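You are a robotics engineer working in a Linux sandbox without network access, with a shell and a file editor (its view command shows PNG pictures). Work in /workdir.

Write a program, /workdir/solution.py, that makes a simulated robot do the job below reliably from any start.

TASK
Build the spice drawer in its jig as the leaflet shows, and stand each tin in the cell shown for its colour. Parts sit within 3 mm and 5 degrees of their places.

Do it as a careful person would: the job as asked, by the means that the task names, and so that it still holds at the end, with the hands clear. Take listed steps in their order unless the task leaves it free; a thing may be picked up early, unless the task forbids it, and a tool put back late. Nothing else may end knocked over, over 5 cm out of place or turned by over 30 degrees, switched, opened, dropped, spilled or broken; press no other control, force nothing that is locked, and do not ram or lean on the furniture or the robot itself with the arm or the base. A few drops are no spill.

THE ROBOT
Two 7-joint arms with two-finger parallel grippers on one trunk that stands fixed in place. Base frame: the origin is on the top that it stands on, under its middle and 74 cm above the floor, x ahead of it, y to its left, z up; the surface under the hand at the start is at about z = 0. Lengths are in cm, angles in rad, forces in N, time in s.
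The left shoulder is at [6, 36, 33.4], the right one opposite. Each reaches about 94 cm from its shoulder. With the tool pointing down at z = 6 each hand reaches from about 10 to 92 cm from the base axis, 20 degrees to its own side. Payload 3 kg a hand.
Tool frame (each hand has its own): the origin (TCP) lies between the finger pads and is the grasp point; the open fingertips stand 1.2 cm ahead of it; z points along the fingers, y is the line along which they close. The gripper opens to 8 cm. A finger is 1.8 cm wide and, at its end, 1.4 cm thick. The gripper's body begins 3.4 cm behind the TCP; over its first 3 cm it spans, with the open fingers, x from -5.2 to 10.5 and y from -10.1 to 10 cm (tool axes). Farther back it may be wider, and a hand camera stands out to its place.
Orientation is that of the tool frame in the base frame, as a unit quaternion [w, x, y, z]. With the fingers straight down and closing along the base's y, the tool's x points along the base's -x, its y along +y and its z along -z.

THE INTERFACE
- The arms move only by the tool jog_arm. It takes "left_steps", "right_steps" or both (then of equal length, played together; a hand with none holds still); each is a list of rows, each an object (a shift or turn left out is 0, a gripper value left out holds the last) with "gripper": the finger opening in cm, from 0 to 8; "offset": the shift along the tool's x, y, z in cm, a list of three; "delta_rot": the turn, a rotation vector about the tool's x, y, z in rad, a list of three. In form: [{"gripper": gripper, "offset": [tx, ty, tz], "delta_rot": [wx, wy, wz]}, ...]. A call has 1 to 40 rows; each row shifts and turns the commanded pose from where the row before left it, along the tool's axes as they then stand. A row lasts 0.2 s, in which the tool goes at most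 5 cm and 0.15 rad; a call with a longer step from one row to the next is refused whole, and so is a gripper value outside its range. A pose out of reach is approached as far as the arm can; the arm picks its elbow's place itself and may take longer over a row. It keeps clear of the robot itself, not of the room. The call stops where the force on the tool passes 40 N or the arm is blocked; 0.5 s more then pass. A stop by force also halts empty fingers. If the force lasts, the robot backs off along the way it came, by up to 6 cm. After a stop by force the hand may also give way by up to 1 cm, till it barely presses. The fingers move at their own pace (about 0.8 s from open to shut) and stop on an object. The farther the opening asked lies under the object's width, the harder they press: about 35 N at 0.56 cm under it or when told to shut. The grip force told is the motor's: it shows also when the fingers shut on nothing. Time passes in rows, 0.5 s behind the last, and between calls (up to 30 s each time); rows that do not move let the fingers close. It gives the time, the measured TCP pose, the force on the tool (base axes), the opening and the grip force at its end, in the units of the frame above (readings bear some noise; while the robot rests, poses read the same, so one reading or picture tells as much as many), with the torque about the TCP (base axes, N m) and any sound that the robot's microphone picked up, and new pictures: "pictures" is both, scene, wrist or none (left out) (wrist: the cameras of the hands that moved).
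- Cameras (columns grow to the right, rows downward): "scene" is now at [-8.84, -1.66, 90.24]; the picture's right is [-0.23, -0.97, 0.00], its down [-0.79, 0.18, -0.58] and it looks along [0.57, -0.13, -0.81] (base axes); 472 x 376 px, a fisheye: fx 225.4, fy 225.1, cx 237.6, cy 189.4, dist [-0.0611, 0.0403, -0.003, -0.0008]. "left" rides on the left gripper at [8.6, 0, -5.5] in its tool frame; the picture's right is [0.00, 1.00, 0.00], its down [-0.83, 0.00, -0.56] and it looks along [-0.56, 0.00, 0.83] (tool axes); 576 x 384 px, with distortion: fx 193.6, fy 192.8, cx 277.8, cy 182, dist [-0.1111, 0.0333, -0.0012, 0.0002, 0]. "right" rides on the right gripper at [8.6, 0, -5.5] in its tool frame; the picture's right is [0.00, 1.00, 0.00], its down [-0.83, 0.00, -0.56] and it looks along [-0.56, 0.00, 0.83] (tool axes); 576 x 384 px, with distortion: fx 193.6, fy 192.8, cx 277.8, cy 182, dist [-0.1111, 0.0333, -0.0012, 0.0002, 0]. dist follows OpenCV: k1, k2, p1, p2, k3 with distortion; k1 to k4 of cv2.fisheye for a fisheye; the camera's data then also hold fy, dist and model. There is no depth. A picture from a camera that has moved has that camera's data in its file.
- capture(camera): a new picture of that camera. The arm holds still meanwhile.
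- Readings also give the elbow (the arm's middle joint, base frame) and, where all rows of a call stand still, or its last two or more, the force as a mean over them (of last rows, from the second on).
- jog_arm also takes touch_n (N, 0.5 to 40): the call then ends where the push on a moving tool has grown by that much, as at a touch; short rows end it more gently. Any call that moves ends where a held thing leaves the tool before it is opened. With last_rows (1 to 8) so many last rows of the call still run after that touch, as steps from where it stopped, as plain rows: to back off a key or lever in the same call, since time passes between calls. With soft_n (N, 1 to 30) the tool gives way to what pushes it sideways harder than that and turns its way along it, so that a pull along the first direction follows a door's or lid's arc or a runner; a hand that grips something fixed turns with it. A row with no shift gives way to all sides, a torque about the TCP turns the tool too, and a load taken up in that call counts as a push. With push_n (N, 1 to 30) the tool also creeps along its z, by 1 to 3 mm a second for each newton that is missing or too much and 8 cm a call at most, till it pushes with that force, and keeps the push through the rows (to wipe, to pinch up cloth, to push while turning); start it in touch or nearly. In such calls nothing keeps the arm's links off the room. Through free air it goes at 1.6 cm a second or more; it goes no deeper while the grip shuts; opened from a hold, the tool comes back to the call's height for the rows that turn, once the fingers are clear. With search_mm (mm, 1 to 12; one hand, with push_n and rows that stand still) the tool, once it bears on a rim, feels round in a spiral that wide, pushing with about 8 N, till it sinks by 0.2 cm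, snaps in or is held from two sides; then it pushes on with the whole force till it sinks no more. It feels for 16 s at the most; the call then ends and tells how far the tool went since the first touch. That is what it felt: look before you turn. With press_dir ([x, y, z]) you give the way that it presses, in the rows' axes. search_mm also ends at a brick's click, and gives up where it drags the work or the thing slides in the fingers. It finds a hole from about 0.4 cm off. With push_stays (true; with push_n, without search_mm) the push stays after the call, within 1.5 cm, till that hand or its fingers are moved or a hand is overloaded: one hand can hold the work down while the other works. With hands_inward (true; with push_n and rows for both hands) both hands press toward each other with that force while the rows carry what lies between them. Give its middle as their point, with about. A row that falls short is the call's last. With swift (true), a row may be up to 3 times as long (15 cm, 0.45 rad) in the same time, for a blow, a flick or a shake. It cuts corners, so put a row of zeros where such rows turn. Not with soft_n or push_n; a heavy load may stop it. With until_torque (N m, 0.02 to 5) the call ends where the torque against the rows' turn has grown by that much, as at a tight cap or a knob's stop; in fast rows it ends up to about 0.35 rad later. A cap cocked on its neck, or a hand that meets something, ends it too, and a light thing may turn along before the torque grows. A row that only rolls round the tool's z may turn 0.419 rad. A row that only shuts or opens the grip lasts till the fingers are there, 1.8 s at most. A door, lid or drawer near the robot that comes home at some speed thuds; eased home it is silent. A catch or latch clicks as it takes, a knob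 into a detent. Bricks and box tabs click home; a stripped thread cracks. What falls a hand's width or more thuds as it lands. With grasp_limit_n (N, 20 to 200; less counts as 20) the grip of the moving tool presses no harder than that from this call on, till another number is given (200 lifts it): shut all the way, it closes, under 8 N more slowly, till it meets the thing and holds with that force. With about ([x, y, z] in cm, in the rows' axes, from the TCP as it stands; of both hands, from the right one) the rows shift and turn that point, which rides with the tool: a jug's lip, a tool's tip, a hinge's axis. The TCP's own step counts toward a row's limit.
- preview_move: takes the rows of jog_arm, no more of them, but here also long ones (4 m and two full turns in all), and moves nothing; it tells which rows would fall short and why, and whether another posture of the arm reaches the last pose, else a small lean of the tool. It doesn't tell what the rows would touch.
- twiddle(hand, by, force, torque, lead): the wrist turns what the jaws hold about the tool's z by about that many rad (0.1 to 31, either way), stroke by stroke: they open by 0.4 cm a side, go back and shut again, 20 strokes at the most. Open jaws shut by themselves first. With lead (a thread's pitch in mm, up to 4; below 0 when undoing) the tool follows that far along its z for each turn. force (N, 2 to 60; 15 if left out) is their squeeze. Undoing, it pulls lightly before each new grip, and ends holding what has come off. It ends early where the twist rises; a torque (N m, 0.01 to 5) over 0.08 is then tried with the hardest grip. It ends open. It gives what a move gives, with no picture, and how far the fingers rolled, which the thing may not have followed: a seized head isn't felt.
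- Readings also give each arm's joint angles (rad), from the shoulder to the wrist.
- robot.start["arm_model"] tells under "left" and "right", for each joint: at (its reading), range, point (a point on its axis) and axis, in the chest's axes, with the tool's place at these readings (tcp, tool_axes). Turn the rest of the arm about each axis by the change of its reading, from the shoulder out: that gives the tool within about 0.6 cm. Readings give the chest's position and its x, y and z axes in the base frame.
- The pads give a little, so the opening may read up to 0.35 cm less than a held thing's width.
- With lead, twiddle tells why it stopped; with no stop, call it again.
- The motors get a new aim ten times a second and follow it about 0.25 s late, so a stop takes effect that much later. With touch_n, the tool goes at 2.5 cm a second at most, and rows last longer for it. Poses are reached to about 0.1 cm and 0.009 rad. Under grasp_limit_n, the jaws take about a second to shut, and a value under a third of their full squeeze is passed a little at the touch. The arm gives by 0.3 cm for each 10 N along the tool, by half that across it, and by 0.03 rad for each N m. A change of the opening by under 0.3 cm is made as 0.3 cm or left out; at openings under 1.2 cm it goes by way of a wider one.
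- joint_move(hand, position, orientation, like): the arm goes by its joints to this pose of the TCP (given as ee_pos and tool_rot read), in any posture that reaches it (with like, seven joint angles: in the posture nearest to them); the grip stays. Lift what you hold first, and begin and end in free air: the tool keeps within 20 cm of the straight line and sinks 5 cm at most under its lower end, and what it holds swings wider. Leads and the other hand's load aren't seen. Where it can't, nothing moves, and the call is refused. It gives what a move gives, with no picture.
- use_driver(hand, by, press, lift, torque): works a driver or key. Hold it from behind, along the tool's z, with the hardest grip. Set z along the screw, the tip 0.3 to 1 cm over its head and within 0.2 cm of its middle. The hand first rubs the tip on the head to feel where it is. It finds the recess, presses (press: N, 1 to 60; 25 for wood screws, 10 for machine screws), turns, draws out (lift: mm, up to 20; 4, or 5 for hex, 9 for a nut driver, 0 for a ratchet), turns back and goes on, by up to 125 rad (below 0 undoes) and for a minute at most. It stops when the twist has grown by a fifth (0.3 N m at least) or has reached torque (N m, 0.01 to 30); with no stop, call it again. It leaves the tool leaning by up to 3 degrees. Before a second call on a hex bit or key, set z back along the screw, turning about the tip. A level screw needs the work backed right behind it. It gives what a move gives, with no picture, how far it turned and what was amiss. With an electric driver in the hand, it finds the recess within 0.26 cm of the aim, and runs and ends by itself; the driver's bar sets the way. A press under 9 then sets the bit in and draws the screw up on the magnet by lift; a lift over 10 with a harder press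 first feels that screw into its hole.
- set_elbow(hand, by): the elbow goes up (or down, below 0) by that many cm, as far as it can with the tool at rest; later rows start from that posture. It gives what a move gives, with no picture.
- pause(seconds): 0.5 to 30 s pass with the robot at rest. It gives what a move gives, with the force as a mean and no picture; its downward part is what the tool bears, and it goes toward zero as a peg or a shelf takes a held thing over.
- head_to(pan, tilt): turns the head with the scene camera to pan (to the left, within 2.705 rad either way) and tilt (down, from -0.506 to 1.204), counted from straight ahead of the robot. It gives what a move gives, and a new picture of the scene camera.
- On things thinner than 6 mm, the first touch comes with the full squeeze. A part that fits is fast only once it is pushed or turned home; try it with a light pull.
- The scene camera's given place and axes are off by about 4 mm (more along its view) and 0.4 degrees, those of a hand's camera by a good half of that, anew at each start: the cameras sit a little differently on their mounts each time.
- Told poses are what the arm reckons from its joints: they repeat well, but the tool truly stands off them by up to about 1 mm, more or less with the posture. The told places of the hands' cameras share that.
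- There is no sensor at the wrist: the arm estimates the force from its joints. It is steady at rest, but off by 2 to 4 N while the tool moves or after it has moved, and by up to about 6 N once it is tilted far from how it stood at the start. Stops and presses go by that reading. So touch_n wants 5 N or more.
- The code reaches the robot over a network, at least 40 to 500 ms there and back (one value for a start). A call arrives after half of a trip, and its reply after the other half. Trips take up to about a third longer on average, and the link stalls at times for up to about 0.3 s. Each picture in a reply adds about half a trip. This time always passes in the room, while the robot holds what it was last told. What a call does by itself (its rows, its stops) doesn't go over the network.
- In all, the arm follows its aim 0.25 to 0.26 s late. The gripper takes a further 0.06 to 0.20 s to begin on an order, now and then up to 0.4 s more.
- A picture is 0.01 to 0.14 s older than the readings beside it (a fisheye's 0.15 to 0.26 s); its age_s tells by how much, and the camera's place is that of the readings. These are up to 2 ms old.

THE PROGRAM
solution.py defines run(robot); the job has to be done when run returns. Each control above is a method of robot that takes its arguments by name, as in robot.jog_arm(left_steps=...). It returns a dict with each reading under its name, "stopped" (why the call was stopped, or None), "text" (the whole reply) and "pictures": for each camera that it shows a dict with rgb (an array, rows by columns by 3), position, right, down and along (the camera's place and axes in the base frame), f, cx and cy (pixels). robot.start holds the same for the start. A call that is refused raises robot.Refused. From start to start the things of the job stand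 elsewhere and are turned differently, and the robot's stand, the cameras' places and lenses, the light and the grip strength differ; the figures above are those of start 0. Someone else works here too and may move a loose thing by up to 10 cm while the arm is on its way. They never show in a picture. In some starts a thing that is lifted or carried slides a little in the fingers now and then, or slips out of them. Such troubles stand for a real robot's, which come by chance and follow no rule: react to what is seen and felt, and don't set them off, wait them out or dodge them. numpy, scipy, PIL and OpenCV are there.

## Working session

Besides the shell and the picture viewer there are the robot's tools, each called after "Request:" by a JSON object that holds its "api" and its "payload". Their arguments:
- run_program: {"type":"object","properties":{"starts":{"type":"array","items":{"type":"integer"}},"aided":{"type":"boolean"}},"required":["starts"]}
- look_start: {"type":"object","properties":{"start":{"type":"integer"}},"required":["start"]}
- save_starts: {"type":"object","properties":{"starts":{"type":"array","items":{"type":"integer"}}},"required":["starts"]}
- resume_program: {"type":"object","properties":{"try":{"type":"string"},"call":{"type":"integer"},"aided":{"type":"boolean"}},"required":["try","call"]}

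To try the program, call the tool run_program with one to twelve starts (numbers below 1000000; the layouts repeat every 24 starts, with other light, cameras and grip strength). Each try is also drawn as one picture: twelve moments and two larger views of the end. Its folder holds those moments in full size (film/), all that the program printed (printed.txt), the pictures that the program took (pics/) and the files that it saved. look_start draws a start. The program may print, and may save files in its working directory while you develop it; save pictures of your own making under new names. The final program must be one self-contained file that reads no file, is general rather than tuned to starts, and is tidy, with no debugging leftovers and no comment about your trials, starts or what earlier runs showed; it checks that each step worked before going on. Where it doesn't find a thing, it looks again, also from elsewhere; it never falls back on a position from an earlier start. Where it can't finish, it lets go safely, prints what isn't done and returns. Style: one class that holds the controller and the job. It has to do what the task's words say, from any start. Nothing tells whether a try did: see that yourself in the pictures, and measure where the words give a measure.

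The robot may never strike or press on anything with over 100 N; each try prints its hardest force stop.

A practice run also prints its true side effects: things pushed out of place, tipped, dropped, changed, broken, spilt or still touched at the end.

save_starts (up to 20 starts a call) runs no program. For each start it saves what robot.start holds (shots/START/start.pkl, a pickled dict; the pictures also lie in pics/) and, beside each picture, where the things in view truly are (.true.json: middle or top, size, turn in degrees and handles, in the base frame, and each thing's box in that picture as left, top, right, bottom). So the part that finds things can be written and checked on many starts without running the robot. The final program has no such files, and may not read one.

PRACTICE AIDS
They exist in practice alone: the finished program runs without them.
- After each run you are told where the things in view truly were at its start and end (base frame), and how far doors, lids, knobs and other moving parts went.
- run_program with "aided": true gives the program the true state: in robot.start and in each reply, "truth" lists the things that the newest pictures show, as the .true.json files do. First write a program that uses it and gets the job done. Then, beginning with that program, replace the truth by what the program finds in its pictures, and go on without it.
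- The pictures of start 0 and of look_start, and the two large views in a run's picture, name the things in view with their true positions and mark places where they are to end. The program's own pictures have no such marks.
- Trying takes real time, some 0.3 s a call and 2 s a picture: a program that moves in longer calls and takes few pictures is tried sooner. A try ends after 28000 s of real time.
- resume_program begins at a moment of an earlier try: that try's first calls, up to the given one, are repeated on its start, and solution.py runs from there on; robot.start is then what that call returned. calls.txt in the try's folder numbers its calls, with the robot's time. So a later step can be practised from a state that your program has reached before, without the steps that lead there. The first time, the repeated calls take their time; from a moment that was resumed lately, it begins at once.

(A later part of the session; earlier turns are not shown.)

Request:
{"api": "run_program", "payload": {"starts": [8,17,29,7,9,15,1,2], "aided": true}}

```text
start 8: the program ran to its end; ended at 762 s after 693 calls; force stops 0; side effects: drawer tin mace is still touched; picture: runs/024_start8/film.png
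truly, at the start (base frame, cm): drawer side middle [32.1, 28.5, 3.2], turned 0.0 degrees; drawer side middle [32.1, 32.2, 3.2], turned 0.0 degrees; drawer back middle [32.5, 35.9, 3.2], turned 0.0 degrees; long divider middle [32.5, 39.6, 2.4], turned 0.0 degrees; long divider middle [32.5, 43.3, 2.4], turned 0.0 degrees; short divider middle [24.0, 47.0, 2.4], turned 0.0 degrees; short divider middle [24.0, 50.7, 2.4], turned 0.0 degrees; short divider middle [40.9, 47.0, 2.4], turned 0.0 degrees; short divider middle [40.9, 50.7, 2.4], turned 0.0 degrees; paprika tin middle [29.7, -40.1, 3.5], turned -147.0 degrees; sage tin middle [32.3, -26.2, 3.5], turned -134.0 degrees; turmeric tin middle [23.9, -17.5, 3.5], turned -119.0 degrees; pepper tin middle [43.1, -41.6, 3.5], turned -125.0 degrees; mace tin middle [4.9, -22.8, 3.5], turned 28.0 degrees; juniper tin middle [52.3, -26.1, 3.5], turned 46.0 degrees; salt tin middle [14.3, 0.4, 3.5], turned -86.0 degrees
truly, at the end (base frame, cm): drawer side middle [34.5, -8.3, 3.4], turned 0.0 degrees; drawer back middle [42.5, 6.9, 3.4], turned -90.0 degrees; long divider middle [36.2, 6.9, 2.6], turned -90.0 degrees; short divider middle [35.6, -2.1, 2.6], turned 0.0 degrees; pepper tin middle [39.2, 1.0, 4.3], turned -65.0 degrees; mace tin middle [5.0, -22.8, 3.5], turned 28.0 degrees; juniper tin middle [52.3, -26.1, 3.5], turned 46.0 degrees; cloves tin middle [38.0, -16.9, 3.5], turned -79.0 degrees; basil tin middle [40.3, -27.5, 3.5], turned 23.0 degrees; sumac tin middle [13.3, -21.7, 3.5], turned 104.0 degrees; blue plug middle [34.9, -64.2, 0.7], turned -90.0 degrees; red plug middle [34.7, -58.3, 0.7], turned -90.0 degrees; blue plug middle [34.9, -69.8, 0.7], turned -90.0 degrees; blue lead middle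 [23.1, -67.0, 0.3]; red plug middle [34.7, -52.7, 0.7], turned -90.0 degrees; red lead middle [23.1, -55.5, 0.3]
END 9 4 cpu 143 RuntimeError('the tin for cell 5 cannot be carried anywhere')

start 17: the program ran to its end; ended at 1046 s after 645 calls; force stops 2, the hardest at 40 N; side effects: none; picture: runs/024_start17/film.png
truly, at the start (base frame, cm): drawer side middle [32.1, 18.5, 3.2], turned 0.0 degrees; drawer side middle [32.1, 22.2, 3.2], turned 0.0 degrees; drawer back middle [32.5, 25.9, 3.2], turned 0.0 degrees; long divider middle [32.5, 29.6, 2.4], turned 0.0 degrees; long divider middle [32.5, 33.3, 2.4], turned 0.0 degrees; short divider middle [24.0, 37.0, 2.4], turned 0.0 degrees; short divider middle [24.0, 40.7, 2.4], turned 0.0 degrees; short divider middle [40.9, 37.0, 2.4], turned 0.0 degrees; short divider middle [40.9, 40.7, 2.4], turned 0.0 degrees; paprika tin middle [0.3, -11.2, 3.5], turned -141.0 degrees; turmeric tin middle [11.3, -20.9, 3.5], turned -67.0 degrees; pepper tin middle [22.7, -28.5, 3.5], turned 65.0 degrees; mace tin middle [36.5, -28.7, 3.5], turned 117.0 degrees; juniper tin middle [52.1, -39.7, 3.5], turned -81.0 degrees; salt tin middle [40.3, -40.9, 3.5], turned 142.0 degrees; cloves tin middle [12.6, 9.2, 3.5], turned 151.0 degrees
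truly, at the end (base frame, cm): drawer side middle [34.7, 12.4, 3.4], turned 0.0 degrees; drawer side middle [34.7, -18.3, 3.4], turned 0.0 degrees; drawer back middle [42.7, -2.9, 3.4], turned -90.0 degrees; long divider middle [36.4, -2.9, 2.6], turned -90.0 degrees; long divider middle [30.4, -2.8, 2.6], turned -90.0 degrees; short divider middle [35.8, 0.1, 2.6], turned 0.0 degrees; short divider middle [35.8, 6.2, 2.6], turned 0.0 degrees; short divider middle [35.8, -11.9, 2.6], turned -1.0 degrees; short divider middle [35.8, -5.9, 2.6], turned -1.0 degrees; paprika tin middle [39.4, 9.0, 4.3], turned 179.0 degrees; sage tin middle [39.1, 2.9, 4.3], turned -129.0 degrees; turmeric tin middle [39.3, -3.2, 4.3], turned 24.0 degrees; pepper tin middle [39.3, -9.2, 4.3], turned 35.0 degrees; mace tin middle [39.2, -14.9, 4.3], turned 137.0 degrees; juniper tin middle [33.3, 9.1, 4.3], turned -11.0 degrees; salt tin middle [33.2, 3.1, 4.3], turned -157.0 degrees
END 9 10 cpu 167

start 29: the program ran to its end; ended at 257 s after 138 calls; force stops 0; side effects: none; picture: runs/024_start29/film.png
truly, at the start (base frame, cm): drawer side middle [37.1, 23.5, 3.2], turned 0.0 degrees; drawer side middle [37.1, 27.2, 3.2], turned 0.0 degrees; drawer back middle [37.5, 30.9, 3.2], turned 0.0 degrees; long divider middle [37.5, 34.6, 2.4], turned 0.0 degrees; long divider middle [37.5, 38.3, 2.4], turned 0.0 degrees; short divider middle [29.0, 42.0, 2.4], turned 0.0 degrees; short divider middle [29.0, 45.7, 2.4], turned 0.0 degrees; short divider middle [45.9, 42.0, 2.4], turned 0.0 degrees; short divider middle [45.9, 45.7, 2.4], turned 0.0 degrees; paprika tin middle [24.6, -23.5, 3.5], turned 174.0 degrees; sage tin middle [50.2, -25.2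, 3.5], turned -146.0 degrees; pepper tin middle [7.1, -12.6, 3.5], turned -89.0 degrees; mace tin middle [25.2, -36.3, 3.5], turned -158.0 degrees; juniper tin middle [40.1, -43.1, 3.5], turned 139.0 degrees; salt tin middle [38.9, -19.9, 3.5], turned -80.0 degrees; cloves tin middle [18.1, -9.6, 3.5], turned 18.0 degrees
truly, at the end (base frame, cm): drawer side middle [39.5, 17.3, 3.4], turned 0.0 degrees; drawer side middle [39.5, -13.3, 3.4], turned 0.0 degrees; drawer back middle [37.5, 30.9, 3.2], turned 0.0 degrees; long divider middle [37.5, 34.6, 2.4], turned 0.0 degrees; long divider middle [37.5, 38.3, 2.4], turned 0.0 degrees; short divider middle [29.0, 42.0, 2.4], turned 0.0 degrees; short divider middle [29.0, 45.7, 2.4], turned 0.0 degrees; short divider middle [45.9, 42.0, 2.4], turned 0.0 degrees; short divider middle [45.9, 45.7, 2.4], turned 0.0 degrees; paprika tin middle [24.6, -23.5, 3.5], turned 174.0 degrees; sage tin middle [50.2, -25.2, 3.5], turned -146.0 degrees; turmeric tin middle [18.3, -37.5, 3.5], turned -5.0 degrees; pepper tin middle [7.1, -12.6, 3.5], turned -89.0 degrees; mace tin middle [25.2, -36.3, 3.5], turned -158.0 degrees; juniper tin middle [40.1, -43.1, 3.5], turned 139.0 degrees; salt tin middle [38.9, -19.9, 3.5], turned -80.0 degrees
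END 2 0 cpu 56 RuntimeError('the back has slipped out of the fingers')

start 7: the program ran to its end; ended at 343 s after 169 calls; force stops 0; side effects: none; picture: runs/024_start7/film.png
truly, at the start (base frame, cm): drawer side middle [37.1, 48.5, 3.2], turned 0.0 degrees; drawer side middle [37.1, 52.2, 3.2], turned 0.0 degrees; drawer back middle [37.5, 55.9, 3.2], turned 0.0 degrees; long divider middle [37.5, 59.6, 2.4], turned 0.0 degrees; long divider middle [37.5, 63.3, 2.4], turned 0.0 degrees; short divider middle [29.0, 67.0, 2.4], turned 0.0 degrees; short divider middle [29.0, 70.7, 2.4], turned 0.0 degrees; short divider middle [45.9, 67.0, 2.4], turned 0.0 degrees; short divider middle [45.9, 70.7, 2.4], turned 0.0 degrees; paprika tin middle [5.3, 13.3, 3.5], turned 154.0 degrees; sage tin middle [15.9, 20.1, 3.5], turned -121.0 degrees; turmeric tin middle [40.0, 3.4, 3.5], turned -106.0 degrees; pepper tin middle [30.7, -3.5, 3.5], turned -117.0 degrees; mace tin middle [39.3, -9.5, 3.5], turned -112.0 degrees; juniper tin middle [46.9, -22.4, 3.5], turned -55.0 degrees; salt tin middle [25.1, -21.3, 3.5], turned 122.0 degrees
truly, at the end (base frame, cm): drawer side middle [39.5, 42.3, 3.4], turned 0.0 degrees; drawer side middle [39.6, 11.7, 3.4], turned 0.0 degrees; drawer back middle [47.6, 27.0, 3.4], turned -90.0 degrees; long divider middle [41.3, 27.2, 5.2], turned -90.0 degrees; long divider middle [37.5, 63.3, 2.4], turned 0.0 degrees; short divider middle [29.0, 67.0, 2.4], turned 0.0 degrees; short divider middle [45.9, 67.0, 2.4], turned 0.0 degrees; short divider middle [45.9, 70.7, 2.4], turned 0.0 degrees; paprika tin middle [5.3, 13.3, 3.5], turned 154.0 degrees; sage tin middle [15.9, 20.1, 3.5], turned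 -121.0 degrees; turmeric tin middle [40.0, 3.4, 3.5], turned -106.0 degrees; pepper tin middle [30.7, -3.5, 3.5], turned -117.0 degrees; mace tin middle [39.3, -9.5, 3.5], turned -112.0 degrees; juniper tin middle [46.9, -22.4, 3.5], turned -55.0 degrees; salt tin middle [25.1, -21.3, 3.5], turned 122.0 degrees; cloves tin middle [13.7, -1.3, 3.5], turned -9.0 degrees
END 3 0 cpu 76 RuntimeError('the rear long divider does not sit in its place')

start 9: the program ran to its end; ended at 931 s after 547 calls; force stops 0; side effects: none; picture: runs/024_start9/film.png
truly, at the start (base frame, cm): drawer side middle [37.1, 23.5, 3.2], turned 0.0 degrees; drawer side middle [37.1, 27.2, 3.2], turned 0.0 degrees; drawer back middle [37.5, 30.9, 3.2], turned 0.0 degrees; long divider middle [37.5, 34.6, 2.4], turned 0.0 degrees; long divider middle [37.5, 38.3, 2.4], turned 0.0 degrees; short divider middle [29.0, 42.0, 2.4], turned 0.0 degrees; short divider middle [29.0, 45.7, 2.4], turned 0.0 degrees; short divider middle [45.9, 42.0, 2.4], turned 0.0 degrees; short divider middle [45.9, 45.7, 2.4], turned 0.0 degrees; paprika tin middle [21.8, -43.1, 3.5], turned 75.0 degrees; sage tin middle [38.8, -44.0, 3.5], turned 175.0 degrees; turmeric tin middle [11.9, -2.2, 3.5], turned -164.0 degrees; pepper tin middle [36.3, -22.7, 3.5], turned 73.0 degrees; mace tin middle [51.9, -41.9, 3.5], turned 167.0 degrees; juniper tin middle [56.6, -24.2, 3.5], turned 125.0 degrees; salt tin middle [16.4, -25.1, 3.5], turned 135.0 degrees
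truly, at the end (base frame, cm): drawer side middle [39.5, 17.3, 3.4], turned 0.0 degrees; drawer side middle [39.6, -13.3, 3.4], turned 0.0 degrees; drawer back middle [47.6, 2.0, 3.4], turned -90.0 degrees; long divider middle [41.2, 2.0, 2.6], turned -90.0 degrees; long divider middle [35.2, 2.0, 2.6], turned -90.0 degrees; short divider middle [40.7, 5.0, 2.6], turned 0.0 degrees; short divider middle [40.6, 11.0, 2.6], turned 0.0 degrees; short divider middle [40.7, -7.0, 2.6], turned 0.0 degrees; short divider middle [40.7, -1.0, 2.6], turned 0.0 degrees; paprika tin middle [44.1, 14.0, 4.3], turned -144.0 degrees; sage tin middle [44.2, 8.1, 4.3], turned -95.0 degrees; turmeric tin middle [44.2, 2.1, 4.3], turned -123.0 degrees; pepper tin middle [44.1, -3.8, 4.3], turned 93.0 degrees; mace tin middle [44.2, -9.8, 4.3], turned -154.0 degrees; juniper tin middle [38.1, 14.1, 4.3], turned 175.0 degrees; salt tin middle [38.1, 8.0, 4.3], turned -36.0 degrees
END 9 10 cpu 177

start 15: the program ran to its end; ended at 947 s after 555 calls; force stops 0; side effects: none; picture: runs/024_start15/film.png
truly, at the start (base frame, cm): drawer side middle [37.1, 18.5, 3.2], turned 0.0 degrees; drawer side middle [37.1, 22.2, 3.2], turned 0.0 degrees; drawer back middle [37.5, 25.9, 3.2], turned 0.0 degrees; long divider middle [37.5, 29.6, 2.4], turned 0.0 degrees; long divider middle [37.5, 33.3, 2.4], turned 0.0 degrees; short divider middle [29.0, 37.0, 2.4], turned 0.0 degrees; short divider middle [29.0, 40.7, 2.4], turned 0.0 degrees; short divider middle [45.9, 37.0, 2.4], turned 0.0 degrees; short divider middle [45.9, 40.7, 2.4], turned 0.0 degrees; paprika tin middle [70.4, -31.9, 3.5], turned -84.0 degrees; sage tin middle [20.2, -41.3, 3.5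], turned -125.0 degrees; turmeric tin middle [21.4, -26.7, 3.5], turned -114.0 degrees; pepper tin middle [31.6, -40.3, 3.5], turned -141.0 degrees; mace tin middle [29.6, -53.2, 3.5], turned 39.0 degrees; juniper tin middle [33.1, -31.5, 3.5], turned -68.0 degrees; salt tin middle [19.1, -2.2, 3.5], turned -162.0 degrees
truly, at the end (base frame, cm): drawer side middle [39.5, 12.4, 3.4], turned 0.0 degrees; drawer side middle [39.5, -18.3, 3.4], turned 0.0 degrees; drawer back middle [47.5, -3.0, 3.4], turned -90.0 degrees; long divider middle [41.2, -3.0, 2.6], turned -90.0 degrees; long divider middle [35.2, -3.0, 2.6], turned -90.0 degrees; short divider middle [40.6, 0.0, 2.6], turned 0.0 degrees; short divider middle [40.6, 6.0, 2.6], turned 0.0 degrees; short divider middle [40.6, -12.0, 2.6], turned 0.0 degrees; short divider middle [40.6, -6.0, 2.6], turned 0.0 degrees; paprika tin middle [44.2, 9.2, 4.3], turned -74.0 degrees; sage tin middle [44.3, 3.0, 4.3], turned -114.0 degrees; turmeric tin middle [44.2, -3.0, 4.3], turned -124.0 degrees; pepper tin middle [44.3, -8.9, 4.3], turned -82.0 degrees; mace tin middle [44.2, -15.0, 4.3], turned 109.0 degrees; juniper tin middle [38.2, 9.1, 4.3], turned 1.0 degrees; salt tin middle [38.2, 3.0, 4.3], turned 179.0 degrees
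END 9 10 cpu 190

start 1: the program ran to its end; ended at 1089 s after 537 calls; force stops 0; side effects: none; picture: runs/024_start1/film.png
truly, at the start (base frame, cm): drawer side middle [37.1, 28.5, 3.2], turned 0.0 degrees; drawer side middle [37.1, 32.2, 3.2], turned 0.0 degrees; drawer back middle [37.5, 35.9, 3.2], turned 0.0 degrees; long divider middle [37.5, 39.6, 2.4], turned 0.0 degrees; long divider middle [37.5, 43.3, 2.4], turned 0.0 degrees; short divider middle [29.0, 47.0, 2.4], turned 0.0 degrees; short divider middle [29.0, 50.7, 2.4], turned 0.0 degrees; short divider middle [45.9, 47.0, 2.4], turned 0.0 degrees; short divider middle [45.9, 50.7, 2.4], turned 0.0 degrees; paprika tin middle [20.1, -41.9, 3.5], turned 85.0 degrees; sage tin middle [15.9, -25.6, 3.5], turned -27.0 degrees; turmeric tin middle [24.8, -21.4, 3.5], turned -140.0 degrees; pepper tin middle [8.2, -10.8, 3.5], turned -40.0 degrees; mace tin middle [47.9, -21.3, 3.5], turned -63.0 degrees; juniper tin middle [33.1, -36.3, 3.5], turned -25.0 degrees; salt tin middle [40.1, -19.5, 3.5], turned -18.0 degrees
truly, at the end (base frame, cm): drawer side middle [39.7, 22.4, 3.4], turned 0.0 degrees; drawer side middle [39.7, -8.3, 3.4], turned 0.0 degrees; drawer back middle [47.7, 7.0, 3.4], turned -90.0 degrees; long divider middle [41.3, 7.1, 2.6], turned -90.0 degrees; long divider middle [35.3, 7.1, 2.6], turned -90.0 degrees; short divider middle [40.8, 10.1, 2.6], turned -1.0 degrees; short divider middle [40.7, 16.1, 2.6], turned -1.0 degrees; short divider middle [40.8, -1.9, 2.6], turned -1.0 degrees; short divider middle [40.8, 4.1, 2.6], turned -1.0 degrees; paprika tin middle [44.4, 19.1, 4.3], turned -65.0 degrees; sage tin middle [44.4, 13.1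, 4.3], turned 56.0 degrees; turmeric tin middle [44.4, 7.0, 4.3], turned -81.0 degrees; pepper tin middle [44.4, 1.1, 4.3], turned 12.0 degrees; mace tin middle [44.4, -4.8, 4.3], turned -43.0 degrees; juniper tin middle [38.3, 19.5, 4.3], turned 61.0 degrees; salt tin middle [38.4, 13.1, 4.3], turned 12.0 degrees
END 9 10 cpu 148

start 2: the program ran to its end; ended at 920 s after 554 calls; force stops 0; side effects: none; picture: runs/024_start2/film.png
truly, at the start (base frame, cm): drawer side middle [37.1, 28.5, 3.2], turned 0.0 degrees; drawer side middle [37.1, 32.2, 3.2], turned 0.0 degrees; drawer back middle [37.5, 35.9, 3.2], turned 0.0 degrees; long divider middle [37.5, 39.6, 2.4], turned 0.0 degrees; long divider middle [37.5, 43.3, 2.4], turned 0.0 degrees; short divider middle [29.0, 47.0, 2.4], turned 0.0 degrees; short divider middle [29.0, 50.7, 2.4], turned 0.0 degrees; short divider middle [45.9, 47.0, 2.4], turned 0.0 degrees; short divider middle [45.9, 50.7, 2.4], turned 0.0 degrees; paprika tin middle [28.0, -36.7, 3.5], turned -134.0 degrees; sage tin middle [59.5, -24.4, 3.5], turned -97.0 degrees; turmeric tin middle [18.9, -12.3, 3.5], turned -73.0 degrees; pepper tin middle [20.2, -4.6, 3.5], turned -21.0 degrees; mace tin middle [42.9, -44.6, 3.5], turned -119.0 degrees; juniper tin middle [40.0, -19.8, 3.5], turned 16.0 degrees; salt tin middle [20.0, 12.7, 3.5], turned 116.0 degrees
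truly, at the end (base frame, cm): drawer side middle [39.6, 22.3, 3.4], turned 0.0 degrees; drawer side middle [39.5, -8.3, 3.4], turned 0.0 degrees; drawer back middle [47.5, 7.0, 3.4], turned -90.0 degrees; long divider middle [41.2, 7.0, 2.6], turned -90.0 degrees; long divider middle [35.2, 6.9, 2.6], turned -90.0 degrees; short divider middle [40.6, 10.0, 2.6], turned 0.0 degrees; short divider middle [40.6, 15.9, 2.6], turned 0.0 degrees; short divider middle [40.6, -2.0, 2.6], turned 0.0 degrees; short divider middle [40.6, 4.0, 2.6], turned 0.0 degrees; paprika tin middle [44.2, 18.9, 4.3], turned -20.0 degrees; sage tin middle [44.2, 13.1, 4.3], turned -57.0 degrees; turmeric tin middle [44.2, 7.1, 4.3], turned -63.0 degrees; pepper tin middle [44.3, 1.1, 4.3], turned -41.0 degrees; mace tin middle [44.2, -4.8, 4.3], turned -70.0 degrees; juniper tin middle [38.3, 19.1, 4.3], turned 55.0 degrees; salt tin middle [38.1, 13.0, 4.3], turned -153.0 degrees
END 9 10 cpu 181
```

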